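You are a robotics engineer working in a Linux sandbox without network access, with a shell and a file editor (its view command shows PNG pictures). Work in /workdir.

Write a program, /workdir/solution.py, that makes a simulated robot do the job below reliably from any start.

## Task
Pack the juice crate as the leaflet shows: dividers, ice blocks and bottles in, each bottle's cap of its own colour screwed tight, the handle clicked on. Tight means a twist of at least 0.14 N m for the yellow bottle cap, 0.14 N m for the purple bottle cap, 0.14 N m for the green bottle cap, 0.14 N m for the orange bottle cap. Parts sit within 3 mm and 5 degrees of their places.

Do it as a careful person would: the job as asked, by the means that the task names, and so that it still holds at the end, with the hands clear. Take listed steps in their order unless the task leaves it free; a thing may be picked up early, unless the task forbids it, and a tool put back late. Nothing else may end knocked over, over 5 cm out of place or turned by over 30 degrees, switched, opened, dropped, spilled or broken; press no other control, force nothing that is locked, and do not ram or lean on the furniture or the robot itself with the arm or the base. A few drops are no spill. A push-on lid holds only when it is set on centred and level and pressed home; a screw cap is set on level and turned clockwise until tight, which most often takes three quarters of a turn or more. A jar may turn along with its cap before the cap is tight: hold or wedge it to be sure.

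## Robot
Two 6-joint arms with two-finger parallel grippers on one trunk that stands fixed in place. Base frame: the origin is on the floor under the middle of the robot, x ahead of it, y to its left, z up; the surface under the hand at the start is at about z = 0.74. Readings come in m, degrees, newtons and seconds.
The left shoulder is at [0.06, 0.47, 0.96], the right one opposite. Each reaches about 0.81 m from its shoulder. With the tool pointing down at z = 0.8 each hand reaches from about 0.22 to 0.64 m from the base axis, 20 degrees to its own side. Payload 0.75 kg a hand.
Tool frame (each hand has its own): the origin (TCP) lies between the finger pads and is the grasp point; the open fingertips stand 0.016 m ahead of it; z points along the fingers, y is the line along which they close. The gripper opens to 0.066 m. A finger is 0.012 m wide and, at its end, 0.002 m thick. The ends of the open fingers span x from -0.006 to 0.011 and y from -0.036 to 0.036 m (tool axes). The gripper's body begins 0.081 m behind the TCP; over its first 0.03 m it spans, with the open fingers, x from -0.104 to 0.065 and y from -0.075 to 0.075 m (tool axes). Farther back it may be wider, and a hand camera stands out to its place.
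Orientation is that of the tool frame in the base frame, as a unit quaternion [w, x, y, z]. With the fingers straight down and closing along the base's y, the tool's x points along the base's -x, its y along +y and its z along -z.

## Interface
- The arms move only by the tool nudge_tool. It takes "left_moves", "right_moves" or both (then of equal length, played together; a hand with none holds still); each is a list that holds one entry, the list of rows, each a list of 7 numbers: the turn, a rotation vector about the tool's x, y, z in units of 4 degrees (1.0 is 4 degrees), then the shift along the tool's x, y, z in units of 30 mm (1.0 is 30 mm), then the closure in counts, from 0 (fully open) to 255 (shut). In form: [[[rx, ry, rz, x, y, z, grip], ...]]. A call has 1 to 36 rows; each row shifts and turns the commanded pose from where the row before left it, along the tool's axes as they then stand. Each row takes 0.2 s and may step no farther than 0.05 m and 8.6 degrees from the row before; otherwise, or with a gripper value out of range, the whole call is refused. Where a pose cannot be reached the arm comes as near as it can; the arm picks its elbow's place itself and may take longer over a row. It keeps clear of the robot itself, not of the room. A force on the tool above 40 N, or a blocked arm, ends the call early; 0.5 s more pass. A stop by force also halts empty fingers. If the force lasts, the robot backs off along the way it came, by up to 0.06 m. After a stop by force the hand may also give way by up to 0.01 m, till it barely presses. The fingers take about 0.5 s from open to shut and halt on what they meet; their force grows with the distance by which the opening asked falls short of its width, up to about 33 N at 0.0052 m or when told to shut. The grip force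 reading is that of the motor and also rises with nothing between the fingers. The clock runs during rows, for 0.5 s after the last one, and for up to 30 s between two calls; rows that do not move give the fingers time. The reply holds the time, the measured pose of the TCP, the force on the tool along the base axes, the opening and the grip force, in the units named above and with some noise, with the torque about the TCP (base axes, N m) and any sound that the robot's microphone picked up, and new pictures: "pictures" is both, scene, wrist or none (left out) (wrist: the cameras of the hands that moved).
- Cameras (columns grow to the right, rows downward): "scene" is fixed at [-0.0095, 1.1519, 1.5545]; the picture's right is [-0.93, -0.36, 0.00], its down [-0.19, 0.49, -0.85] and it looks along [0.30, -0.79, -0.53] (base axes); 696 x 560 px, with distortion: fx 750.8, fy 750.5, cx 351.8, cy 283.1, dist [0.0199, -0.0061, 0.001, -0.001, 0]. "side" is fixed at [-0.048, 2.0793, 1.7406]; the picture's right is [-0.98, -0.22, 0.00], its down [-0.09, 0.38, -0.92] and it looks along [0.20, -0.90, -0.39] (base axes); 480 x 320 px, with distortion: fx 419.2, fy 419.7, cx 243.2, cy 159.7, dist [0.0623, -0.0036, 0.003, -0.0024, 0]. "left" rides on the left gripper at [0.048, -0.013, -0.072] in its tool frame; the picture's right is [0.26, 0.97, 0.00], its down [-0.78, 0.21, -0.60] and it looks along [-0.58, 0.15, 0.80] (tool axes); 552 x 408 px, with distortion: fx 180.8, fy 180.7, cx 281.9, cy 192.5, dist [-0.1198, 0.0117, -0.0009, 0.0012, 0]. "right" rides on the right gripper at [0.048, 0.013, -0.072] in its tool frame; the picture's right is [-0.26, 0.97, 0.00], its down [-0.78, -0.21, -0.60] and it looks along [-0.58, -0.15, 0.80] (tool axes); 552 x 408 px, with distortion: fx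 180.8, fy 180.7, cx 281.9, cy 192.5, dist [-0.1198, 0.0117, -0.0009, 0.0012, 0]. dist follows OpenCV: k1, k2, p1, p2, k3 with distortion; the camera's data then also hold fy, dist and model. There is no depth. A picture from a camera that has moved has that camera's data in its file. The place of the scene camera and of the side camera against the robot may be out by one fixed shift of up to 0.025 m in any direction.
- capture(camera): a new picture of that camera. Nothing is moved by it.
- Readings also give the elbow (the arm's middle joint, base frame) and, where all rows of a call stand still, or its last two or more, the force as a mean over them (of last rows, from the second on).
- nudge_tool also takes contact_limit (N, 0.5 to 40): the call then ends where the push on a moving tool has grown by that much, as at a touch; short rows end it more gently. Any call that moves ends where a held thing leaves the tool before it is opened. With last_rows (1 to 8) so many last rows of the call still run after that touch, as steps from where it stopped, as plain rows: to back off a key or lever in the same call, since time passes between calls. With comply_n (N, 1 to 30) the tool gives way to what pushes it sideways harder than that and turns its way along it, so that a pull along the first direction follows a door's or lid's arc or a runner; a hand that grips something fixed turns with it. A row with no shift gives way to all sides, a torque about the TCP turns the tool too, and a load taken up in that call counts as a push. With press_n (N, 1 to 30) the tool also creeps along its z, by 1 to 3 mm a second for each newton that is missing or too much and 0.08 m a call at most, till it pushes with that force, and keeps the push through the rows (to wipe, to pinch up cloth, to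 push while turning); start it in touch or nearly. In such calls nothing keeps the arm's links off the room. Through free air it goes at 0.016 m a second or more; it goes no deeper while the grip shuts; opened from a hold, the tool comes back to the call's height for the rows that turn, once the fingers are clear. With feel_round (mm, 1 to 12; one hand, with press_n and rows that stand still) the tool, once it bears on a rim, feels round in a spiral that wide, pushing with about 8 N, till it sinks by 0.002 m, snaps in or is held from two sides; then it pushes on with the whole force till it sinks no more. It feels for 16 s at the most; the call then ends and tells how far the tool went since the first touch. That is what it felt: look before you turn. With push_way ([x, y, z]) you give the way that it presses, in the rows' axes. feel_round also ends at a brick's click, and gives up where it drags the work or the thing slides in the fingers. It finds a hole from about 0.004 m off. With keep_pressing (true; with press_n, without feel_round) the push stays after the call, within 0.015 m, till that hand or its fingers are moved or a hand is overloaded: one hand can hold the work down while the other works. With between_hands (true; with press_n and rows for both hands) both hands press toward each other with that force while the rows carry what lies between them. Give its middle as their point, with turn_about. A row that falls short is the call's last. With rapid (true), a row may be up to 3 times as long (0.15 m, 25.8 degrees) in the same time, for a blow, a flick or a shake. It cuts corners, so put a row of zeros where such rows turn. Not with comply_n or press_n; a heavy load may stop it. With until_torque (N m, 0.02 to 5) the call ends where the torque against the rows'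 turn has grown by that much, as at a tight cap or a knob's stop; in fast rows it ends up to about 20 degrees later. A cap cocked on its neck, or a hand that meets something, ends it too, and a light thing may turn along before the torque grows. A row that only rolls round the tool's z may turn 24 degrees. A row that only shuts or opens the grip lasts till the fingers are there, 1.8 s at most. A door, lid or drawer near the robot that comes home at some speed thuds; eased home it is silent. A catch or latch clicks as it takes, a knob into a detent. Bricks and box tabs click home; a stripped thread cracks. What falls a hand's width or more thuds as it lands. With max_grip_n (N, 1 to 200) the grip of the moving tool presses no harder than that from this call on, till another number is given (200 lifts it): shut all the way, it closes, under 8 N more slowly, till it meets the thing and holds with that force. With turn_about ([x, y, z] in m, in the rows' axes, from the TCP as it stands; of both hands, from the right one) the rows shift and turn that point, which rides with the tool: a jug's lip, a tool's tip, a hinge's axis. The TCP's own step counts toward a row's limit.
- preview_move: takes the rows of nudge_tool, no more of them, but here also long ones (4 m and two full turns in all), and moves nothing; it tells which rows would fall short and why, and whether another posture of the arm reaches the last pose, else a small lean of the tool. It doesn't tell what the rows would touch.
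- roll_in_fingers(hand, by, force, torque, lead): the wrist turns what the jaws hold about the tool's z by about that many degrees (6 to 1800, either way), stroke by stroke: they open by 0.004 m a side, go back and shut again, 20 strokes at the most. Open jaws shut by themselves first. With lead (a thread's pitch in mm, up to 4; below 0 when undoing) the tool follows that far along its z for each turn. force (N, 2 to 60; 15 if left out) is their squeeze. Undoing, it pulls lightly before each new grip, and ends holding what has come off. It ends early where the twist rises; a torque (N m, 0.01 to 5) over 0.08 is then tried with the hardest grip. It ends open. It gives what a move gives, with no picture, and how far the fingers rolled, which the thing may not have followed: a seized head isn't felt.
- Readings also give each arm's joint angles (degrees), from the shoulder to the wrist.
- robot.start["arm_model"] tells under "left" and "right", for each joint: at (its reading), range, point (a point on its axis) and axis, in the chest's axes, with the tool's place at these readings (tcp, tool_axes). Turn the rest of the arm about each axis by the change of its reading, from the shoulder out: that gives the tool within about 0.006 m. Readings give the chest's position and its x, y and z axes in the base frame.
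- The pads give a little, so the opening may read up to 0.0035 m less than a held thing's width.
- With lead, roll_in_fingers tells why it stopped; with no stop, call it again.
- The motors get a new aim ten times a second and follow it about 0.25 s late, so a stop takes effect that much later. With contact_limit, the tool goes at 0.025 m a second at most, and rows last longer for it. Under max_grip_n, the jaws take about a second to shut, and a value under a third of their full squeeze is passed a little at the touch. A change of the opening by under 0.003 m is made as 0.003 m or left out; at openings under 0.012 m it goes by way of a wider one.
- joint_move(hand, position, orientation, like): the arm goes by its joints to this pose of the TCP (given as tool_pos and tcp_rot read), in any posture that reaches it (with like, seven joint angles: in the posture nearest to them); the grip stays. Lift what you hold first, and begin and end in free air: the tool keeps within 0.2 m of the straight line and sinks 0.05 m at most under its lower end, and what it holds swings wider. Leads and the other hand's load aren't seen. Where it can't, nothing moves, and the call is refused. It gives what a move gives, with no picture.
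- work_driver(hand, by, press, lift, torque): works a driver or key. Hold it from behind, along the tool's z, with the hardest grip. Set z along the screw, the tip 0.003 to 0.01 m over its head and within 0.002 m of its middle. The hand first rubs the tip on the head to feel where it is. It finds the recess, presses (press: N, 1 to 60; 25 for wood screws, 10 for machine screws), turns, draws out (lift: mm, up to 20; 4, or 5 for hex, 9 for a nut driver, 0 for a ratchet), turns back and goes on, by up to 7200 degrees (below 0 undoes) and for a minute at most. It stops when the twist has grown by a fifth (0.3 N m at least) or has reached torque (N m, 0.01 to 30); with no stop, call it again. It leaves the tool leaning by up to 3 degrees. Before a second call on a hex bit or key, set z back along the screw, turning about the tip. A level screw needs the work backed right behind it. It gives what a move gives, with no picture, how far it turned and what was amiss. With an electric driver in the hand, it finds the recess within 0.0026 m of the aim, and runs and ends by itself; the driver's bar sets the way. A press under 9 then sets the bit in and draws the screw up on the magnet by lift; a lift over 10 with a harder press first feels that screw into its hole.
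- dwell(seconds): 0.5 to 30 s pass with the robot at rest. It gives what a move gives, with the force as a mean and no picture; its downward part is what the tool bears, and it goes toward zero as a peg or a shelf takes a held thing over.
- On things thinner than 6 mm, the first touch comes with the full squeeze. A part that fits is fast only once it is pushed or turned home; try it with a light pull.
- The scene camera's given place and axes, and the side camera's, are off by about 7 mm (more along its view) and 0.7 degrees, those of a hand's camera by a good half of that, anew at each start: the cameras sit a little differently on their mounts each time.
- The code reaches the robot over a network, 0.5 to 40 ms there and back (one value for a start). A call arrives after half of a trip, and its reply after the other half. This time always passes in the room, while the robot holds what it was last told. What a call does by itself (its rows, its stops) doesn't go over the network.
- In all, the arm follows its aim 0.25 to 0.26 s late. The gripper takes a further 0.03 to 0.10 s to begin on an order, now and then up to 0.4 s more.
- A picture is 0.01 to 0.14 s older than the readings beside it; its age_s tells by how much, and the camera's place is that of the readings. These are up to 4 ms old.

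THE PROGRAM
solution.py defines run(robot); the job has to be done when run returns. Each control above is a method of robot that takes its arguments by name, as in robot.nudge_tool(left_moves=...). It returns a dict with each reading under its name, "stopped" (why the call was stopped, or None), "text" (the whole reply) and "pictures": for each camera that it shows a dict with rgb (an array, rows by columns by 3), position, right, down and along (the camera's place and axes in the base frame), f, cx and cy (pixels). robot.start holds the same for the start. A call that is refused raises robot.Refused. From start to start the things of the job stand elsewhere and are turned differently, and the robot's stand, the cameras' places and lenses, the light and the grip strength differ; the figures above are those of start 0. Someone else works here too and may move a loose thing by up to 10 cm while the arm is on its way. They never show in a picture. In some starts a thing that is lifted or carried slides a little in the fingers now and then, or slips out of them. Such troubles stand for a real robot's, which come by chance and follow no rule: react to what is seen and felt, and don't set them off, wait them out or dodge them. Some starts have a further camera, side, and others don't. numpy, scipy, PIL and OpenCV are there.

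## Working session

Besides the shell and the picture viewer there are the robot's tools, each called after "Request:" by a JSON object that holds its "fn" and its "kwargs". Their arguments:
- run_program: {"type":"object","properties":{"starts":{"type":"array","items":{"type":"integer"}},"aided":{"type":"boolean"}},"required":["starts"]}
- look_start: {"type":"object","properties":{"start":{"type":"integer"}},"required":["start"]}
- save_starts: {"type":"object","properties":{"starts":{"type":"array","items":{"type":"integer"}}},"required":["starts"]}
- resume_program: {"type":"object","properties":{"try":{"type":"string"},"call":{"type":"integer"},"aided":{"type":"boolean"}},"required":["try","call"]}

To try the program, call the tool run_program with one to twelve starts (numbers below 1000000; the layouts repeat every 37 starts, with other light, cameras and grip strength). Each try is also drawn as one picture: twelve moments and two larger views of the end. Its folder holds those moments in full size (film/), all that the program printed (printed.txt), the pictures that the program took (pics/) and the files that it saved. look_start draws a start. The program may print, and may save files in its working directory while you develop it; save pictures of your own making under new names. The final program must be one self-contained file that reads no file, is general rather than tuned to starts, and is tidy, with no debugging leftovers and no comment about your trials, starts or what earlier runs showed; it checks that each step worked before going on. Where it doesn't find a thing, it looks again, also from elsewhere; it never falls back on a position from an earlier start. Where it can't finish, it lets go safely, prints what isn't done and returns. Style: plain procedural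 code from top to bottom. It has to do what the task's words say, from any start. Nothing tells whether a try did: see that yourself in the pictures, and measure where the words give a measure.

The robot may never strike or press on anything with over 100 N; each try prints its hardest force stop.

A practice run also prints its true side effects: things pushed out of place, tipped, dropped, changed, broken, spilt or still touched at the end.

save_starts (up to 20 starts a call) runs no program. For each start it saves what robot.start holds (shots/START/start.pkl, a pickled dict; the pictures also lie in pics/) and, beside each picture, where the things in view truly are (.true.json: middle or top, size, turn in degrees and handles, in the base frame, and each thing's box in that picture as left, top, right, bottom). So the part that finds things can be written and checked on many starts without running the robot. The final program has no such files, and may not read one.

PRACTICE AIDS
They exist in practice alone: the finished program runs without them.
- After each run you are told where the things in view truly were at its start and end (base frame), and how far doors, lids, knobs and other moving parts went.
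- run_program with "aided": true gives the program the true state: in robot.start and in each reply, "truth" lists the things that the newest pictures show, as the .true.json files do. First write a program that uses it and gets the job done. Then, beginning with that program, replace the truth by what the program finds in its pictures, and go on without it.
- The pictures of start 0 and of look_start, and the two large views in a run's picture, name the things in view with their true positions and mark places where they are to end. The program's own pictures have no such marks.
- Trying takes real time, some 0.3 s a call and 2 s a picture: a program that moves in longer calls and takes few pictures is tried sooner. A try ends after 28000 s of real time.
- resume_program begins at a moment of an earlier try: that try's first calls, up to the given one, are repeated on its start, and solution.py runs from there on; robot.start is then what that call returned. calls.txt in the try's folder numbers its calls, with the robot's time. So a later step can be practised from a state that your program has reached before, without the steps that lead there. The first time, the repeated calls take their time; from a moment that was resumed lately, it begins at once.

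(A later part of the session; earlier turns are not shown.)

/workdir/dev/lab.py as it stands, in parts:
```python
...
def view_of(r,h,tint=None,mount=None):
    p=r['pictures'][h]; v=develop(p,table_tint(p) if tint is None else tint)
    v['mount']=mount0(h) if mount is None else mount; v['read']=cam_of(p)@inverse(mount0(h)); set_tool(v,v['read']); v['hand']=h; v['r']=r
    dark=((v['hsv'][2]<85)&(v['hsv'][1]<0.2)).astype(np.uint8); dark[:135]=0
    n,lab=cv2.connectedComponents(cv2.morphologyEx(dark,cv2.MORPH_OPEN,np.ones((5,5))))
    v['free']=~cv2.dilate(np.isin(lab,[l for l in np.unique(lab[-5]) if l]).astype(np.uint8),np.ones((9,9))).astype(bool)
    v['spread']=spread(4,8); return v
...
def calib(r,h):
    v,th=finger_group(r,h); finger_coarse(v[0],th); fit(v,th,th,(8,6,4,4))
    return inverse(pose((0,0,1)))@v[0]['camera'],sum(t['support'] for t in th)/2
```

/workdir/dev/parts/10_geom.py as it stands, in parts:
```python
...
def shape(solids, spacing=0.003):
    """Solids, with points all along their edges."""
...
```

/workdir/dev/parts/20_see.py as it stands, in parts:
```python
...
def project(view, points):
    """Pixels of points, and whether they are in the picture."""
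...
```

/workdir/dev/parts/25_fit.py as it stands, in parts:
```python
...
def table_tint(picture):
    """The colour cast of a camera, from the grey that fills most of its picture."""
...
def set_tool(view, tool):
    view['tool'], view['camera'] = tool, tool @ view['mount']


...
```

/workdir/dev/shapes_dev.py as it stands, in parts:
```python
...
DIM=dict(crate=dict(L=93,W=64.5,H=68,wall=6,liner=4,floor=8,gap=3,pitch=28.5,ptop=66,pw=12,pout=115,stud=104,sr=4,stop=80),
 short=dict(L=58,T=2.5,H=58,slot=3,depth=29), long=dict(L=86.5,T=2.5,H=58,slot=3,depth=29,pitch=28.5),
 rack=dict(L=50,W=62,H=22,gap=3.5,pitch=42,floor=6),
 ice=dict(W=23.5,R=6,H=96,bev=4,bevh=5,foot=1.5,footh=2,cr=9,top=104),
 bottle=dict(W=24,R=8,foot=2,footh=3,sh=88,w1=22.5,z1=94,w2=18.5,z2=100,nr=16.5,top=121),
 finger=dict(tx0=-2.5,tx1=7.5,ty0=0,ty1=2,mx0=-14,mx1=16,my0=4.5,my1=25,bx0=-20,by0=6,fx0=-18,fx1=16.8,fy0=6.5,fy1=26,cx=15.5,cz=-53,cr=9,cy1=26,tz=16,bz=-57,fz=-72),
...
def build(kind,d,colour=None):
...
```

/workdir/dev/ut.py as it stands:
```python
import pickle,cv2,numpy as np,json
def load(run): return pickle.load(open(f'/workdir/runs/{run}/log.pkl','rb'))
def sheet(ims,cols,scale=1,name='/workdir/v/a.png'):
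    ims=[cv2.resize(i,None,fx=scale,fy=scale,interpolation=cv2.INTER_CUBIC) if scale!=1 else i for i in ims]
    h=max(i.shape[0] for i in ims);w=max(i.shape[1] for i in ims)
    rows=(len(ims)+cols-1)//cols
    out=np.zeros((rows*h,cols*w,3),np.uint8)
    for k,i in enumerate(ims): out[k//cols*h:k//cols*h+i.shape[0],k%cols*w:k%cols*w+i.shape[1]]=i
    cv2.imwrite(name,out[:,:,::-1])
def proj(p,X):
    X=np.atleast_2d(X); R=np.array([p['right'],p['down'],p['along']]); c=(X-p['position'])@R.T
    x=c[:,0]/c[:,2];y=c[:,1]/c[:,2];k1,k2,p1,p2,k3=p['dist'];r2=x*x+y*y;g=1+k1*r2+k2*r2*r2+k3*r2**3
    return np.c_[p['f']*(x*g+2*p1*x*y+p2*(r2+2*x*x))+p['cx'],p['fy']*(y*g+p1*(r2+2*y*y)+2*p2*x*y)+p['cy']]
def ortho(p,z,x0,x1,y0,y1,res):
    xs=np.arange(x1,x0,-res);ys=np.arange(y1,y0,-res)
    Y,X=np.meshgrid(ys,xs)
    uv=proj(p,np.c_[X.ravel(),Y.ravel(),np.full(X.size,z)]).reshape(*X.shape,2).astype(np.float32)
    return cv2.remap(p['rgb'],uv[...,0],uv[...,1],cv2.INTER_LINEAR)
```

```bash
cd /workdir; cat dev/parts/25_fit.py dev/shapes_dev.py dev/lab.py
```

```text
def ramp(values, low, high):
    return np.clip((values - low) / (high - low), 0, 1)


def colour_map(view, colour):
    """How much each pixel looks like a colour, from 0 to 1."""
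    if colour not in view['maps']:
        hue, saturation, value = view['hsv']
        if colour == 'white':
            result = ramp(saturation, 0.3, 0.15) * ramp(value, 15, 30)
        elif colour == 'dark':
            result = ramp(value, 105, 70) * ramp(saturation, 0.35, 0.2)
        else:
            middle, half_width, pale = COLOURS[colour]
            result = (ramp(np.abs(wrap(hue - middle)), half_width * 1.6, half_width)
                      * ramp(saturation, pale * 0.55, pale * 1.1) * ramp(value, 10, 20))
        view['maps'][colour] = result.astype(np.float32)
    return view['maps'][colour]


def table_tint(picture):
    """The colour cast of a camera, from the grey that fills most of its picture."""
    pixels = cv2.blur(picture['rgb'].astype(np.float32), (5, 5))[:200:3, ::3].reshape(-1, 3)
    pixels = pixels[(pixels.mean(1) > 75) & (pixels.mean(1) < 185)]
    shares = pixels / pixels.mean(1, keepdims=True)
    tint = np.median(shares, 0)
    for width in (0.08, 0.05, 0.03):
        tint = np.median(shares[np.linalg.norm(shares - tint, axis=1) < width], 0)
    return tint


def develop(picture, tint):
    """A picture made ready for measuring."""
    view = {key: picture[key] for key in ('f', 'fy', 'cx', 'cy', 'dist')}
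    view['rgb'] = picture['rgb'].astype(np.float32) / tint.astype(np.float32)
    view['hsv'] = cv2.split(cv2.cvtColor(cv2.GaussianBlur(view['rgb'], (0, 0), 0.6), cv2.COLOR_RGB2HSV))
    view['maps'] = {}
    return view


def set_tool(view, tool):
    view['tool'], view['camera'] = tool, tool @ view['mount']


def fit(views, things, scenery, searches=(8, 5, 3, 2)):
    """Shift the views' hands and the things, each within its spread, till the edges match.

    A thing with a holder rides in the hand of that view. Each thing gets its support: the share of
    the edges it should show that were found where the fit puts them, and their number."""
    items = views + things
    columns = {id(item): slice(6 * i, 6 * i + 6) for i, item in enumerate(items)}
    spreads = np.concatenate([item['spread'] for item in items])
    loose = spreads > 0
    moved = np.zeros(len(spreads))
    for search in searches:
        matches = []
        for view in views:
            for thing in things:
                edges = visible_edges(view, thing, scenery, search <= 3)
                if edges:
                    matches.append((view, thing, find_edges(view, thing, edges, search)))
        for scale in (search * 1.2, search * 0.7, search * 0.5):
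            system = np.diag(1 / np.where(loose, spreads, 1) ** 2)
            pull = -system @ moved
            for view, thing, match in matches:
                errors, points, slopes = edge_errors(view, thing, match)
                rows = np.zeros((len(errors), len(spreads)))
                holder = thing.get('holder')
                rows[:, columns[id(thing)]] = lever(holder['tool'] if holder else thing['pose'], points, slopes)
                rows[:, columns[id(view)]] = -lever(view['tool'], points, slopes)
                if holder:
                    rows[:, columns[id(holder)]] += rows[:, columns[id(thing)]]
                weights = match['weight'] * match['size'] / (1 + (errors / scale * 2) ** 2) ** 2 / EDGE_NOISE ** 2
                weights = weights * np.where(match['plain'], 0.4, 1)
                system += rows.T @ (rows * weights[:, None])
                pull -= rows.T @ (errors * weights)
            step = np.zeros(len(spreads))
            step[loose] = np.linalg.solve(system[np.ix_(loose, loose)], pull[loose])
            moved += step
            for thing in things:
                if thing.get('holder'):
                    thing['grip'] = twisted(step[columns[id(thing)]]) @ thing['grip']
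                else:
                    thing['pose'] = thing['pose'] @ twisted(step[columns[id(thing)]])
            for view in views:
                set_tool(view, view['tool'] @ twisted(step[columns[id(view)]]))
            for thing in things:
                if thing.get('holder'):
                    thing['pose'] = thing['holder']['tool'] @ thing['grip']
    for thing in things:
        expected = found = 0.0
        for view, _, match in (entry for entry in matches if entry[1] is thing):
            size = match['size'] * ~match['plain']
            expected += size.sum()
            found += size[(match['weight'] > 0) & (np.abs(edge_errors(view, thing, match)[0]) < 1.2)].sum()
        thing['support'], thing['seen'] = found / max(expected, 1e-6), found
    covariance = np.zeros_like(system)
    covariance[np.ix_(loose, loose)] = np.linalg.inv(system[np.ix_(loose, loose)])
    for item in items:
        item['covariance'] = covariance[columns[id(item)], columns[id(item)]]
    return matches

EDGE_BIAS=0.0; EDGE_NOISE=0.7
COLOURS = dict(wood=(31, 9, 0.36), orange=(24, 8, 0.36), yellow=(51, 10, 0.36), green=(85, 18, 0.28),
               teal=(172, 24, 0.16), blue=(209, 14, 0.3), purple=(-33, 24, 0.28))
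DIM=dict(crate=dict(L=93,W=64.5,H=68,wall=6,liner=4,floor=8,gap=3,pitch=28.5,ptop=66,pw=12,pout=115,stud=104,sr=4,stop=80),
 short=dict(L=58,T=2.5,H=58,slot=3,depth=29), long=dict(L=86.5,T=2.5,H=58,slot=3,depth=29,pitch=28.5),
 rack=dict(L=50,W=62,H=22,gap=3.5,pitch=42,floor=6),
 ice=dict(W=23.5,R=6,H=96,bev=4,bevh=5,foot=1.5,footh=2,cr=9,top=104),
 bottle=dict(W=24,R=8,foot=2,footh=3,sh=88,w1=22.5,z1=94,w2=18.5,z2=100,nr=16.5,top=121),
 finger=dict(tx0=-2.5,tx1=7.5,ty0=0,ty1=2,mx0=-14,mx1=16,my0=4.5,my1=25,bx0=-20,by0=6,fx0=-18,fx1=16.8,fy0=6.5,fy1=26,cx=15.5,cz=-53,cr=9,cy1=26,tz=16,bz=-57,fz=-72),
 cap=dict(R=20,H=17),
 handle=dict(L=116,W=10,top=128,under=112,leg=104,lr=10,fr=12,fh=14))
def build(kind,d,colour=None):
    g=type('g',(),d)
    if kind=='crate':
        l,w=g.L-g.wall,g.W-g.wall; li,wi=l-g.liner,w-g.liner
        s=[box((-l,l),(-w,w),(0,g.floor),'wood')]
        for k in (-1,1):
            s+=[box((-g.L,g.L),(k*w,k*g.W),(0,g.H),'wood'),box((k*l,k*g.L),(-w,w),(0,g.H),'wood'),
                box((k*g.L,k*g.pout),(-g.pw,g.pw),(0,g.ptop),'wood'),lathe([(g.sr,g.ptop),(g.sr,g.stop)],'steel',(k*g.stud,0),2),
                box((g.gap-g.pitch,g.pitch-g.gap),(k*wi,k*w),(g.floor,g.H),'wood')]
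            for j in (-1,1):
                s+=[box((j*(g.pitch+g.gap),j*l),(k*wi,k*w),(g.floor,g.H),'wood'),box((k*li,k*l),(j*g.gap,j*wi),(g.floor,g.H),'wood')]
    if kind=='short':
        t=(-g.T,g.T);s=[box((-g.L,-g.slot),t,(0,g.H),'teal'),box((g.slot,g.L),t,(0,g.H),'teal'),box((-g.slot,g.slot),t,(0,g.H-g.depth),'teal')]
    if kind=='long':
        t=(-g.T,g.T);s=[box((g.slot-g.pitch,g.pitch-g.slot),t,(0,g.H),'teal')]
        for k in(-1,1): s+=[box((k*(g.pitch+g.slot),k*g.L),t,(0,g.H),'teal'),box((k*(g.pitch-g.slot),k*(g.pitch+g.slot)),t,(g.depth,g.H),'teal')]
    if kind=='rack':
        s=[box((-g.L,g.L),(-g.W,g.W),(0,g.floor),'wood')]
        for k in(-1,1): s+=[box((-g.L,g.L),(k*g.gap,k*(g.pitch-g.gap)),(g.floor,g.H),'wood'),box((-g.L,g.L),(k*(g.pitch+g.gap),k*g.W),(g.floor,g.H),'wood')]
    if kind=='ice':
        s=[loft([ring(g.W-i,g.W-i,max(g.R-i,1),z) for i,z in((g.foot,0),(0,g.footh),(0,g.H-g.bevh),(g.bev,g.H))],'blue'),lathe([(g.cr,g.H),(g.cr,g.top)],'white',steps=4)]
    if kind=='bottle':
        s=[loft([ring(w,w,r,z) for w,r,z in((g.W-g.foot,g.R,0),(g.W,g.R,g.footh),(g.W,g.R,g.sh),(g.w1,d.get('r1',10),g.z1),(g.w2,d.get('r2',16),g.z2))],colour),lathe([(g.nr,g.z2),(g.nr,g.top)],'white')]
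    if kind=='cap': s=[lathe([(g.R,0),(g.R,g.H)],colour,steps=8)]
    if kind=='handle':
        s=[box((-g.L,g.L),(-g.W,g.W),(g.under,g.top),'wood')]
        for k in(-1,1): s+=[lathe([(g.lr,g.fh),(g.lr,g.under)],'wood',(k*g.leg,0)),lathe([(g.fr,0),(g.fr,g.fh)],'steel',(k*g.leg,0))]
    if kind=='finger':
        k=colour
        def rect(x0,x1,y0,y1,z): return ring(abs(x1-x0)/2,abs(y1-y0)/2,0,z,((x0+x1)/2,k*(y0+y1)/2),1)
        s=[loft([rect(g.mx0,g.mx1,g.my0,g.my1,-36),rect(g.tx0,g.tx1,g.ty0,g.ty1,g.tz)],'dark'),
           loft([rect(g.bx0,g.mx1,g.by0,g.my1,g.bz),rect(g.mx0,g.mx1,g.my0,g.my1,-36)],'dark'),
           loft([rect(g.fx0,g.fx1,g.fy0,g.fy1,z) for z in(g.fz,g.bz)],'dark')]
        c=lathe([(g.cr,y) for y in sorted((-k*g.fy0,-k*g.cy1))],'dark',(g.cx,g.cz),5)
        R=turn((1,0,0),90)
        for key in('normals','edges','corners','centre'): c[key]=c[key]@R.T
        return shape(s+[c],0.0012)
    return shape(s)

import os
if os.path.exists('/workdir/dev/dim.pkl'):
    for k,v in pickle.load(open('/workdir/dev/dim.pkl','rb')).items(): DIM[k].update(v)
from ut import *
import time
for f in ('parts/10_geom.py','shapes_dev.py','parts/20_see.py','parts/25_fit.py'): exec(open('/workdir/dev/'+f).read())
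np.set_printoptions(precision=2,suppress=True,linewidth=200)
COL={'lemon':'yellow','beetroot':'purple','apple':'green','carrot':'orange'}
def kind_of(name):
    w=name.split()
    if 'leaflet' in name: return None,None
    if name.endswith('bottle'): return 'bottle',COL[w[0]]
    if name.endswith('cap'): return 'cap',w[0]
    return {'juice crate':'crate','short divider':'short','long divider':'long','ice block':'ice','carrying handle':'handle','divider rack':'rack'}[name],None
def things_of(truth):
    out=[]
    for t in truth:
        k,c=kind_of(t['name'])
        if k: out.append(dict(kind=k,colour=c,shape=build(k,DIM[k],c),pose=standing(*t['centre'][:2],t['yaw'],t['foot_top_z'][0]),spread=np.zeros(6)))
    return out
def mount0(h):
    s=1 if h=='left' else -1
    r=unit(np.array([0.2565*s,0.9665,0])); a=np.array([-0.5768,0.1531*s,0.8024]); a=unit(a-r*(a@r))
    return pose((0.0484,-0.013*s,-0.0729),np.c_[r,np.cross(a,r),a])
def cam_of(p):
    U,_,V=np.linalg.svd(np.c_[p['right'],p['down'],p['along']]); return pose(p['position'],U@V)
def view_of(r,h,tint=None,mount=None):
    p=r['pictures'][h]; v=develop(p,table_tint(p) if tint is None else tint)
    v['mount']=mount0(h) if mount is None else mount; v['read']=cam_of(p)@inverse(mount0(h)); set_tool(v,v['read']); v['hand']=h; v['r']=r
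    dark=((v['hsv'][2]<85)&(v['hsv'][1]<0.2)).astype(np.uint8); dark[:135]=0
    n,lab=cv2.connectedComponents(cv2.morphologyEx(dark,cv2.MORPH_OPEN,np.ones((5,5))))
    v['free']=~cv2.dilate(np.isin(lab,[l for l in np.unique(lab[-5]) if l]).astype(np.uint8),np.ones((9,9))).astype(bool)
    v['spread']=spread(4,8); return v
def draw(v,matches,scale=2,crop=None):
    im=cv2.resize(np.clip(v['rgb'],0,255).astype(np.uint8),None,fx=scale,fy=scale,interpolation=cv2.INTER_CUBIC)
    for vv,t,m in matches:
        if vv is not v: continue
        e,pts,_=edge_errors(v,t,m); px=project(v,pts)[0]
        for p,ee,w,pl in zip(px,e,m['weight'],m['plain']):
            c=(255,0,0) if w==0 else ((0,255,255) if pl else (0,255,0)) if abs(ee)<0.7 else (255,0,255)
            cv2.circle(im,tuple(int(x) for x in np.round(((p+0.5)*scale-0.5)*4)),4,c,-1,cv2.LINE_AA,2)
    if crop: im=im[crop[1]*scale:crop[3]*scale,crop[0]*scale:crop[2]*scale]
    return im
def dims_step(groups,kind,names,sig=3.0,scale=1.0,plainw=0.4):
    """groups: list of (views,things,matches). returns step, sd"""
    n=len(names);S=np.eye(n)/sig**2;b=np.zeros(n);cache={};cost=0;cnt=0
    def pert(c):
        if c not in cache:
            p0=build(kind,DIM[kind],c)['points']; cache[c]=[(build(kind,dict(DIM[kind],**{k:DIM[kind][k]+1e-4}),c)['points']-p0)/1e-4 for k in names]
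        return cache[c]
    for views,things,matches in groups:
        items=views+things;col={id(it):slice(6*i,6*i+6) for i,it in enumerate(items)}
        sp=np.concatenate([it['spread'] for it in items]);lo=sp>0;m=len(sp)
        A=np.zeros((m+n,m+n));A[:m,:m]=np.diag(1/np.where(lo,sp,1)**2);g=np.zeros(m+n)
        for v,t,mt in matches:
            e,pts,sl=edge_errors(v,t,mt);rows=np.zeros((len(e),m+n))
            rows[:,col[id(t)]]=lever(t['pose'],pts,sl);rows[:,col[id(v)]]=-lever(v['tool'],pts,sl)
            if t['kind']==kind:
                for j,d in enumerate(pert(t['colour'])): rows[:,m+j]=np.sum(sl*(d[mt['index']]@t['pose'][:3,:3].T),1)
                cost+=np.sum(mt['weight']*np.minimum(e**2,1.5**2));cnt+=mt['weight'].sum()
            w=mt['weight']*mt['size']/(1+(e/scale)**2)**2/0.5*np.where(mt['plain'],plainw,1)
            A+=rows.T@(rows*w[:,None]);g-=rows.T@(e*w)
        i=np.flatnonzero(lo);j=m+np.arange(n);Ai=np.linalg.inv(A[np.ix_(i,i)]);B=A[np.ix_(j,i)]
        S+=A[np.ix_(j,j)]-B@Ai@B.T;b+=g[j]-B@Ai@g[i]
    C=np.linalg.inv(S);st=C@b
    for k,d in zip(names,st): DIM[kind][k]+=float(d)
    for views,things,_ in groups:
        for t in things:
            if t['kind']==kind: t['shape']=build(kind,DIM[kind],t['colour'])
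    return st,np.sqrt(np.diag(C)),np.sqrt(cost/max(cnt,1))
def show(kind): print(kind,{k:round(v,2) for k,v in DIM[kind].items()})
def finger_group(r,h):
    v=view_of(r,h);v['free'][:]=True;set_tool(v,pose((0,0,1)));v['spread']=spread(1.5,3)
    w=r[h+'_width'];th=[dict(kind='finger',colour=k,shape=build('finger',DIM['finger'],k),pose=pose((0,k*w/2,1)),spread=np.zeros(6)) for k in(-1,1)]
    return [v],th
def finger_coarse(v,th):
    pts=[];acr=[]
    for t in th:
        e=visible_edges(v,t,th,False); pts.append(apply(t['pose'],t['shape']['points'][e['index']]));acr.append(e['across'])
    pts=np.concatenate(pts)[::2];acr=np.concatenate(acr)[::2]*0.0012
    val=np.log(cv2.GaussianBlur(v['hsv'][2],(0,0),1.5)+20)
    g=np.arange(-8,8.1,2)*1e-3;sh=np.array(np.meshgrid(g,g,g)).reshape(3,-1).T
    def at(p):
        px,ins=project(v,(p[None]-sh[:,None]).reshape(-1,3)); return sample(val,px.reshape(len(sh),-1,2)),ins.reshape(len(sh),-1)
    (a,i),(b,j)=at(pts-acr),at(pts+acr)
    sc=(np.clip(b-a,-0.5,0.5)*i*j).mean(1); set_tool(v,pose(sh[sc.argmax()])@v['tool'])
def calib(r,h):
    v,th=finger_group(r,h); finger_coarse(v[0],th); fit(v,th,th,(8,6,4,4))
    return inverse(pose((0,0,1)))@v[0]['camera'],sum(t['support'] for t in th)/2
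```

```bash
cd /workdir; cat dev/base0.py dev/ut.py; tail -60 solution.py
```

```text
import numpy as np, pickle, time, os
from scipy.spatial.transform import Rotation as Rot
LOG=[]
def q2R(q): return Rot.from_quat([q[1],q[2],q[3],q[0]]).as_matrix()
def down(yaw=0,pitch=0,roll=0):
    return Rot.from_euler('z',yaw,degrees=True).as_matrix()@Rot.from_euler('y',pitch,degrees=True).as_matrix()@Rot.from_euler('x',roll,degrees=True).as_matrix()@np.diag([-1.,1,-1])
S={}
def init(robot):
    S['r']=robot; S['last']=robot.start
    for h in('left','right'):
        S[h]=dict(p=np.array(robot.start[h+'_tool_pos']),R=q2R(robot.start[h+'_tcp_rot']),g=0)
    LOG.append(('start',robot.start))
def rows_to(h,p,R,g,step=0.03,ang=7,extra=0):
    c=S[h]; p=np.array(p,float)
    rv=Rot.from_matrix(c['R'].T@R).as_rotvec()
    n=int(max(1,np.ceil(np.linalg.norm(p-c['p'])/step),np.ceil(np.degrees(np.linalg.norm(rv))/ang)))
    rows=[];Rc=c['R'];dp=(p-c['p'])/n
    for i in range(n):
        rows.append([*(np.degrees(rv)/n/4),*(Rc.T@dp/0.03),g]); Rc=Rc@Rot.from_rotvec(rv/n).as_matrix()
    rows+= [[0,0,0,0,0,0,g]]*extra
    c['p']=p;c['R']=R;c['g']=g
    return [[float(x) for x in r] for r in rows]
def go(h,p,R,g=None,pics=None,tag='',step=0.03,extra=0,**kw):
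    g=S[h]['g'] if g is None else g
    rows=rows_to(h,p,R,g,step=step,extra=extra)
    while rows:
        a=dict(kw); a[h+'_moves']=[rows[:36]]; rows=rows[36:]
        if pics and not rows: a['pictures']=pics
        t=time.time(); r=S['r'].nudge_tool(**a)
    S['last']=r
    pm=np.array(r[h+'_tool_pos']);Rm=q2R(r[h+'_tcp_rot'])
    print(tag,h,'t',r['t'],'cmd',np.round(p,4),'err mm',np.round((pm-p)*1e3,1),'deg',np.round(np.degrees(Rot.from_matrix(Rm@R.T).as_rotvec()),2),'F',r[h+'_force'],'T',r[h+'_torque'],'w',r[h+'_width'],'stop',r['stopped'],'wall %.1f'%(time.time()-t))
    LOG.append((tag,dict(r,cmd_p=np.array(p),cmd_R=R,hand=h)))
    return r
def save(): pickle.dump(LOG,open('log.pkl','wb'))
import pickle,cv2,numpy as np,json
def load(run): return pickle.load(open(f'/workdir/runs/{run}/log.pkl','rb'))
def sheet(ims,cols,scale=1,name='/workdir/v/a.png'):
    ims=[cv2.resize(i,None,fx=scale,fy=scale,interpolation=cv2.INTER_CUBIC) if scale!=1 else i for i in ims]
    h=max(i.shape[0] for i in ims);w=max(i.shape[1] for i in ims)
    rows=(len(ims)+cols-1)//cols
    out=np.zeros((rows*h,cols*w,3),np.uint8)
    for k,i in enumerate(ims): out[k//cols*h:k//cols*h+i.shape[0],k%cols*w:k%cols*w+i.shape[1]]=i
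    cv2.imwrite(name,out[:,:,::-1])
def proj(p,X):
    X=np.atleast_2d(X); R=np.array([p['right'],p['down'],p['along']]); c=(X-p['position'])@R.T
    x=c[:,0]/c[:,2];y=c[:,1]/c[:,2];k1,k2,p1,p2,k3=p['dist'];r2=x*x+y*y;g=1+k1*r2+k2*r2*r2+k3*r2**3
    return np.c_[p['f']*(x*g+2*p1*x*y+p2*(r2+2*x*x))+p['cx'],p['fy']*(y*g+p1*(r2+2*y*y)+2*p2*x*y)+p['cy']]
def ortho(p,z,x0,x1,y0,y1,res):
    xs=np.arange(x1,x0,-res);ys=np.arange(y1,y0,-res)
    Y,X=np.meshgrid(ys,xs)
    uv=proj(p,np.c_[X.ravel(),Y.ravel(),np.full(X.size,z)]).reshape(*X.shape,2).astype(np.float32)
    return cv2.remap(p['rgb'],uv[...,0],uv[...,1],cv2.INTER_LINEAR)
    for i in range(n):
        rows.append([*(np.degrees(rv)/n/4),*(Rc.T@dp/0.03),g]); Rc=Rc@Rot.from_rotvec(rv/n).as_matrix()
    rows+= [[0,0,0,0,0,0,g]]*extra
    c['p']=p;c['R']=R;c['g']=g
    return [[float(x) for x in r] for r in rows]
def go(h,p,R,g=None,pics=None,tag='',step=0.03,extra=0,**kw):
    g=S[h]['g'] if g is None else g
    rows=rows_to(h,p,R,g,step=step,extra=extra)
    while rows:
        a=dict(kw); a[h+'_moves']=[rows[:36]]; rows=rows[36:]
        if pics and not rows: a['pictures']=pics
        t=time.time(); r=S['r'].nudge_tool(**a)
    S['last']=r
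    pm=np.array(r[h+'_tool_pos']);Rm=q2R(r[h+'_tcp_rot'])
    print(tag,h,'t',r['t'],'cmd',np.round(p,4),'err mm',np.round((pm-p)*1e3,1),'deg',np.round(np.degrees(Rot.from_matrix(Rm@R.T).as_rotvec()),2),'F',r[h+'_force'],'T',r[h+'_torque'],'w',r[h+'_width'],'stop',r['stopped'],'wall %.1f'%(time.time()-t))
    LOG.append((tag,dict(r,cmd_p=np.array(p),cmd_R=R,hand=h)))
    return r
def save(): pickle.dump(LOG,open('log.pkl','wb'))
def run(robot):
    init(robot)
    L=S['left'];Rr=S['right']
    T={t['name']:t for t in robot.start['truth']}
    go('right',[0.35,-0.35,1.1],down(0,-40),tag='a')
    go('left',[0.35,0.35,1.1],down(0,-40),tag='a')
    for g in (0,50,100,150,200,255,0):
        go('right',Rr['p'],Rr['R'],g=g,extra=4,pics='wrist',tag='fing')
        go('left',L['p'],L['R'],g=g,extra=4,pics='wrist',tag='fing')
    if abs(T['juice crate']['centre'][0]-0.516)<0.002:
        go('right',[0.33,-0.03,1.0],down(90,-75),tag='a')
        for yaw in (0,-45,-90,-135,-180):
            go('left',[0.33,0.17,0.97],down(yaw),tag='a')
            LOG.append(('hand',dict(S['last'],pictures=robot.capture(camera='right')['pictures'])))
            LOG.append(('hands',dict(S['last'],pictures=robot.capture(camera='scene')['pictures'])))
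        print(robot.capture(camera='scene')['text'])
        go('right',[0.3,-0.35,1.1],down(0,-20),tag='a')
        go('left',[0.36,0.1,0.95],down(0),tag='a')
        R=down(-90,-15)
        go('left',[0.46,0.0545,0.86],R,g=100,pics='wrist',tag='pre')
        go('left',[0.46,0.0545,0.86],down(0,-15),g=100,pics='wrist',tag='pre')
        R=down(0,-15)
        go('left',[0.46,0.0545,0.802],R,g=100,pics='wrist',tag='pre')
        go('left',L['p'],R,g=255,extra=4,pics='wrist',tag='grip')
        print(S['last']['text'])
        go('left',L['p']+[-0.04,0.03,0],R,step=0.01,pics='both',tag='drag')
        go('left',L['p']+[-0.0,0.0,0.05],R,step=0.01,extra=3,pics='both',tag='lift')
        print(S['last']['text'])
        go('left',L['p']+[-0.06,0.02,0.0],R,step=0.01,extra=3,pics='both',tag='lift')
        go('left',L['p']+[-0.0,0.0,-0.05],R,step=0.01,extra=3,pics='both',tag='down')
        go('left',L['p'],R,g=100,extra=4,pics='wrist',tag='open')
        go('left',L['p']+[0,0,0.1],R,tag='up')
        R=down(-105,0)
        go('left',[0.463,0.234,0.9],R,g=150,tag='a')
        p=np.array([0.463,0.234,0.795])+0.03*R[:,0]
        go('left',p+[0,0,0.05],R,g=150,pics='wrist',tag='pre')
        go('left',p,R,g=150,pics='wrist',tag='pre')
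        go('left',p,R,g=255,extra=4,pics='wrist',tag='grip')
        go('left',p+[-0.03,0.008,0],R,step=0.005,pics='both',tag='drag')
        go('left',L['p'],R,g=150,extra=4,tag='open')
        go('left',L['p']+[0,0,0.1],R,pics='both',tag='up')
    save()
```

View /workdir/start0/pics/000_scene.png

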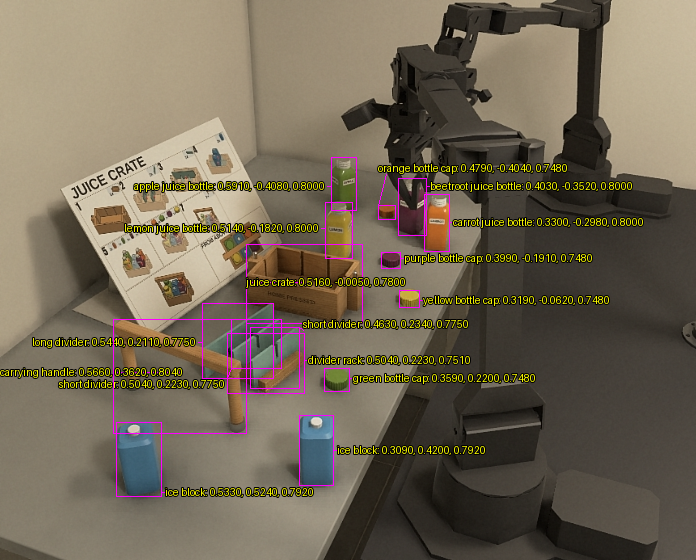

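```bash
cd /workdir/dev; python -c "
from lab import *
L=load('003_start15')
for i,(t,r) in enumerate(L): print(i,t,r.get('hand'),list(r['pictures'].keys()) if r.get('pictures') else None, np.round(r.get('cmd_p',[0]),3), r['t'])
for t in L[0][1]['truth']: print(t['name'],np.round(t['centre'],3),t['yaw'])
print(L[0][1]['arm_model'])
"
```

```text
0 start None ['scene', 'right', 'left', 'side'] [0] 0.0
1 a left None [0.36 0.1  0.92] 1.6
2 zero left None [0.36 0.1  0.92] 2.3
3 zero left None [0.36 0.1  0.92] 3.0
4 +0 left None [0.36 0.1  0.92] 3.8
5 +0 left None [0.36 0.1  0.92] 4.5
6 +0 left None [0.36 0.1  0.92] 5.2
7 +0 left None [0.36 0.1  0.92] 5.9
8 +0 left None [0.36 0.1  0.92] 6.8
9 +0 left None [0.37 0.1  0.92] 7.5
10 -0 left None [0.36 0.1  0.92] 8.2
11 -0 left None [0.36 0.1  0.92] 8.9
12 -0 left None [0.36 0.1  0.92] 9.7
13 -0 left None [0.36 0.1  0.92] 10.4
14 -0 left None [0.36 0.1  0.92] 11.1
15 -0 left None [0.36 0.1  0.92] 11.9
16 +1 left None [0.36 0.1  0.92] 12.6
17 +1 left None [0.36 0.1  0.92] 13.3
18 +1 left None [0.36 0.1  0.92] 14.0
19 +1 left None [0.36 0.1  0.92] 14.8
20 +1 left None [0.36 0.1  0.92] 15.5
21 +1 left None [0.36 0.11 0.92] 16.2
22 -1 left None [0.36 0.1  0.92] 16.9
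23 -1 left None [0.36 0.1  0.92] 17.7
24 -1 left None [0.36 0.1  0.92] 18.4
25 -1 left None [0.36 0.1  0.92] 19.1
26 -1 left None [0.36 0.1  0.92] 19.8
27 -1 left None [0.36 0.1  0.92] 20.6
28 +2 left None [0.36 0.1  0.92] 21.3
29 +2 left None [0.36 0.1  0.92] 22.0
30 +2 left None [0.36 0.1  0.92] 22.8
31 +2 left None [0.36 0.1  0.92] 23.5
32 +2 left None [0.36 0.1  0.93] 24.3
33 +2 left None [0.36 0.1  0.93] 25.0
34 -2 left None [0.36 0.1  0.93] 25.8
35 -2 left None [0.36 0.1  0.92] 26.5
36 -2 left None [0.36 0.1  0.92] 27.2
37 -2 left None [0.36 0.1  0.92] 27.9
38 -2 left None [0.36 0.1  0.92] 28.7
39 -2 left None [0.36 0.1  0.92] 29.4
40 a left None [0.36 0.2  1.  ] 30.9
41 rack left ['left'] [0.55 0.2  0.89] 33.1
42 rack left ['left'] [0.56 0.2  0.89] 35.0
43 rack left ['left'] [0.54 0.19 0.89] 38.1
44 rack left ['left'] [0.55 0.17 0.89] 40.1
45 rack left ['left'] [0.52 0.2  0.85] 43.4
46 rack left ['left'] [0.53 0.21 0.85] 44.9
47 rack left ['left'] [0.56 0.23 0.85] 46.7
48 a left None [0.56 0.23 0.95] 48.0
49 handle left ['left'] [0.42 0.36 0.97] 50.7
50 handle left ['left'] [0.44 0.37 0.97] 53.1
51 handle left ['left'] [0.45 0.36 0.97] 54.6
52 handle left ['left'] [0.45 0.41 0.95] 55.9
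53 handle left ['left'] [0.48 0.4  0.95] 57.5
54 handle left ['left'] [0.42 0.36 0.97] 62.4
55 ice left ['left'] [0.3  0.25 0.9 ] 64.1
56 ice left ['left'] [0.32 0.24 0.9 ] 66.5
57 ice left ['left'] [0.32 0.23 0.9 ] 68.0
58 ice left ['left'] [0.31 0.22 0.9 ] 70.2
59 park left None [0.3 0.4 1. ] 74.9
60 a right None [ 0.36 -0.15  1.  ] 76.3
61 crate right ['right'] [ 0.4  -0.07  0.91] 77.8
62 crate right ['right'] [ 0.41 -0.07  0.87] 78.8
63 crate right ['right'] [ 0.41 -0.08  0.91] 80.7
64 crate right ['right'] [ 0.42 -0.07  0.87] 81.6
65 crate right ['right'] [ 0.42 -0.07  0.91] 83.6
66 crate right ['right'] [ 0.42 -0.06  0.87] 84.6
67 crate right ['right'] [ 0.43 -0.06  0.91] 86.5
68 crate right ['right'] [ 0.42 -0.05  0.87] 87.5
69 crate right ['right'] [ 0.39 -0.06  0.91] 93.3
70 crate right ['right'] [ 0.4  -0.07  0.87] 94.2
71 crate right ['right'] [ 0.38 -0.1   0.88] 97.2
72 crate right ['right'] [ 0.4  -0.11  0.88] 99.0
73 crate right ['right'] [ 0.42 -0.11  0.88] 100.8
74 a right None [ 0.36 -0.2   1.  ] 104.1
75 bottle right ['right'] [ 0.36 -0.32  0.91] 105.6
76 bottle right ['right'] [ 0.37 -0.31  0.91] 107.8
77 bottle right ['right'] [ 0.37 -0.3   0.91] 110.0
78 bottle right ['right'] [ 0.35 -0.31  0.91] 114.9
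79 bottle right ['right'] [ 0.33 -0.32  0.9 ] 117.3
80 bottle right ['right'] [ 0.53 -0.27  0.91] 119.2
81 bottle right ['right'] [ 0.5  -0.27  0.9 ] 120.7
82 a right None [ 0.28 -0.42  0.95] 123.1
83 cap right ['right'] [ 0.29 -0.44  0.83] 124.6
84 cap right ['right'] [ 0.3  -0.44  0.79] 125.5
85 a right None [ 0.28 -0.42  0.95] 127.3
86 a right None [ 0.55 -0.2   0.95] 130.2
87 leaf right ['right'] [ 0.6  -0.1   0.93] 131.5
88 leaf right ['right'] [ 0.62 -0.15  0.9 ] 132.7
89 fing right ['right'] [ 0.55 -0.2   0.95] 134.8
90 fing right ['right'] [ 0.55 -0.2   0.95] 136.5
91 fing right ['right'] [ 0.55 -0.2   0.95] 138.3
92 fing right ['right'] [ 0.55 -0.2   0.95] 139.8
93 fing right ['right'] [ 0.55 -0.2   0.95] 141.6
juice crate [ 0.41 -0.06  0.78] -101.0
short divider [0.52 0.18 0.78] -86.0
short divider [0.56 0.18 0.78] -86.0
long divider [0.6  0.19 0.78] -86.0
ice block [ 0.56 -0.02  0.79] -146.0
ice block [0.3  0.23 0.79] 70.0
lemon juice bottle [ 0.53 -0.26  0.8 ] 24.0
beetroot juice bottle [ 0.36 -0.3   0.8 ] -68.0
apple juice bottle [ 0.47 -0.6   0.8 ] 175.0
carrot juice bottle [ 0.55 -0.13  0.8 ] 4.0
yellow bottle cap [ 0.28 -0.42  0.75] -3.0
purple bottle cap [ 0.52 -0.37  0.75] -91.0
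green bottle cap [0.25 0.02 0.75] 37.0
orange bottle cap [ 0.24 -0.28  0.75] -131.0
carrying handle [0.44 0.35 0.8 ] 18.0
divider rack [0.56 0.18 0.75] -86.0
{'left': {'at': [51.69, 15.17, 0.0, 73.39, 0.11, 92.42, 51.52], 'range': [[-175.0, 175.0], [-104.0, 70.0], [0.0, 0.0], [2.0, 178.0], [-175.0, 175.0], [-105.0, 126.0], [-175.0, 175.0]], 'point': [[0.06, 0.47, -0.0481], [0.06, 0.47, 0.0], [0.06, 0.47, 0.0], [0.1443, 0.3633, 0.274], [0.2682, 0.2064, 0.279], [0.3302, 0.128, 0.2815], [0.3289, 0.1293, 0.1768]], 'axis': [[0.0, 0.0, -1.0], [0.7847, 0.6199, 0.0], [0.0, 0.0, 0.0], [0.7847, 0.6199, 0.0], [-0.6197, 0.7844, -0.0251], [0.7847, 0.6199, -0.0019], [0.0121, -0.0122, 0.9999]], 'slides': [False, False, False, False, False, False, False], 'tcp': [0.3279, 0.1304, 0.0818], 'tool_axes': [[-0.9999, 0.0021, 0.0114], [0.0023, 0.9999, 0.0122], [-0.0113, 0.0122, -0.9999]]}, 'right': {'at': [39.5, 2.72, 0.0, 83.33, 0.02, 94.85, 39.33], 'range': [[-175.0, 175.0], [-104.0, 70.0], [0.0, 0.0], [2.0, 178.0], [-175.0, 175.0], [-105.0, 126.0], [-175.0, 175.0]], 'point': [[0.06, -0.47, -0.048], [0.06, -0.47, 0.0], [0.06, -0.47, 0.0], [0.1169, -0.4231, 0.2968], [0.2709, -0.2962, 0.3106], [0.3478, -0.2327, 0.3175], [0.3465, -0.2337, 0.2128]], 'axis': [[0.0, 0.0, 1.0], [-0.6361, 0.7716, 0.0], [0.0, 0.0, 0.0], [-0.6361, 0.7716, 0.0], [0.7698, 0.6346, 0.0689], [-0.6361, 0.7716, 0.0003], [-0.0123, -0.0097, -0.9999]], 'slides': [False, False, False, False, False, False, False], 'tcp': [0.3455, -0.2347, 0.1178], 'tool_axes': [[-0.9999, -0.0022, 0.0115], [-0.0023, 1.0, -0.0097], [-0.0115, -0.0097, -0.9999]]}}
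```

```bash
cd /workdir/dev; cat >> lab.py <<'E'

def finger_mask(v,width):
    vv=dict(v); set_tool(vv,np.eye(4)); m=np.zeros(v['rgb'].shape[:2],np.uint8)
    for k in(-1,1):
        sh=build('finger',DIM['finger'],k); px,_=project(vv,sh['points']+[0,k*width/2,0])
        loc=(sh['points']+[0,k*width/2,0]-vv['camera'][:3,3])@vv['camera'][:3,:3]
        px=px[(loc[:,2]>0.002)]
        cv2.fillConvexPoly(m,cv2.convexHull(np.clip(px,-3000,3000).astype(np.int32)),1)
    return cv2.dilate(m,np.ones((9,9)))==0
MOUNTS={}
def views_of(L,idx,run):
    out=[]
    for i in idx:
        r=L[i][1];h=r['hand']
        if (run,h) not in MOUNTS: MOUNTS[run,h]=(calib(L[0][1],h)[0],table_tint(r['pictures'][h]))
        v=view_of(r,h,mount=MOUNTS[run,h][0]); v['free']=finger_mask(v,r[h+'_width']); v['i']=i; out.append(v)
    return out
E
python -c "
from lab import *
L=load('003_start15')
V=views_of(L,[41,45,55,63,69,75],'a')
ims=[]
for v in V:
    im=np.clip(v['rgb'],0,255).astype(np.uint8); im[~v['free']]=im[~v['free']]//2+np.array([100,0,0],np.uint8); ims.append(im)
sheet(ims,3)
"
```

```text
(no output)
```

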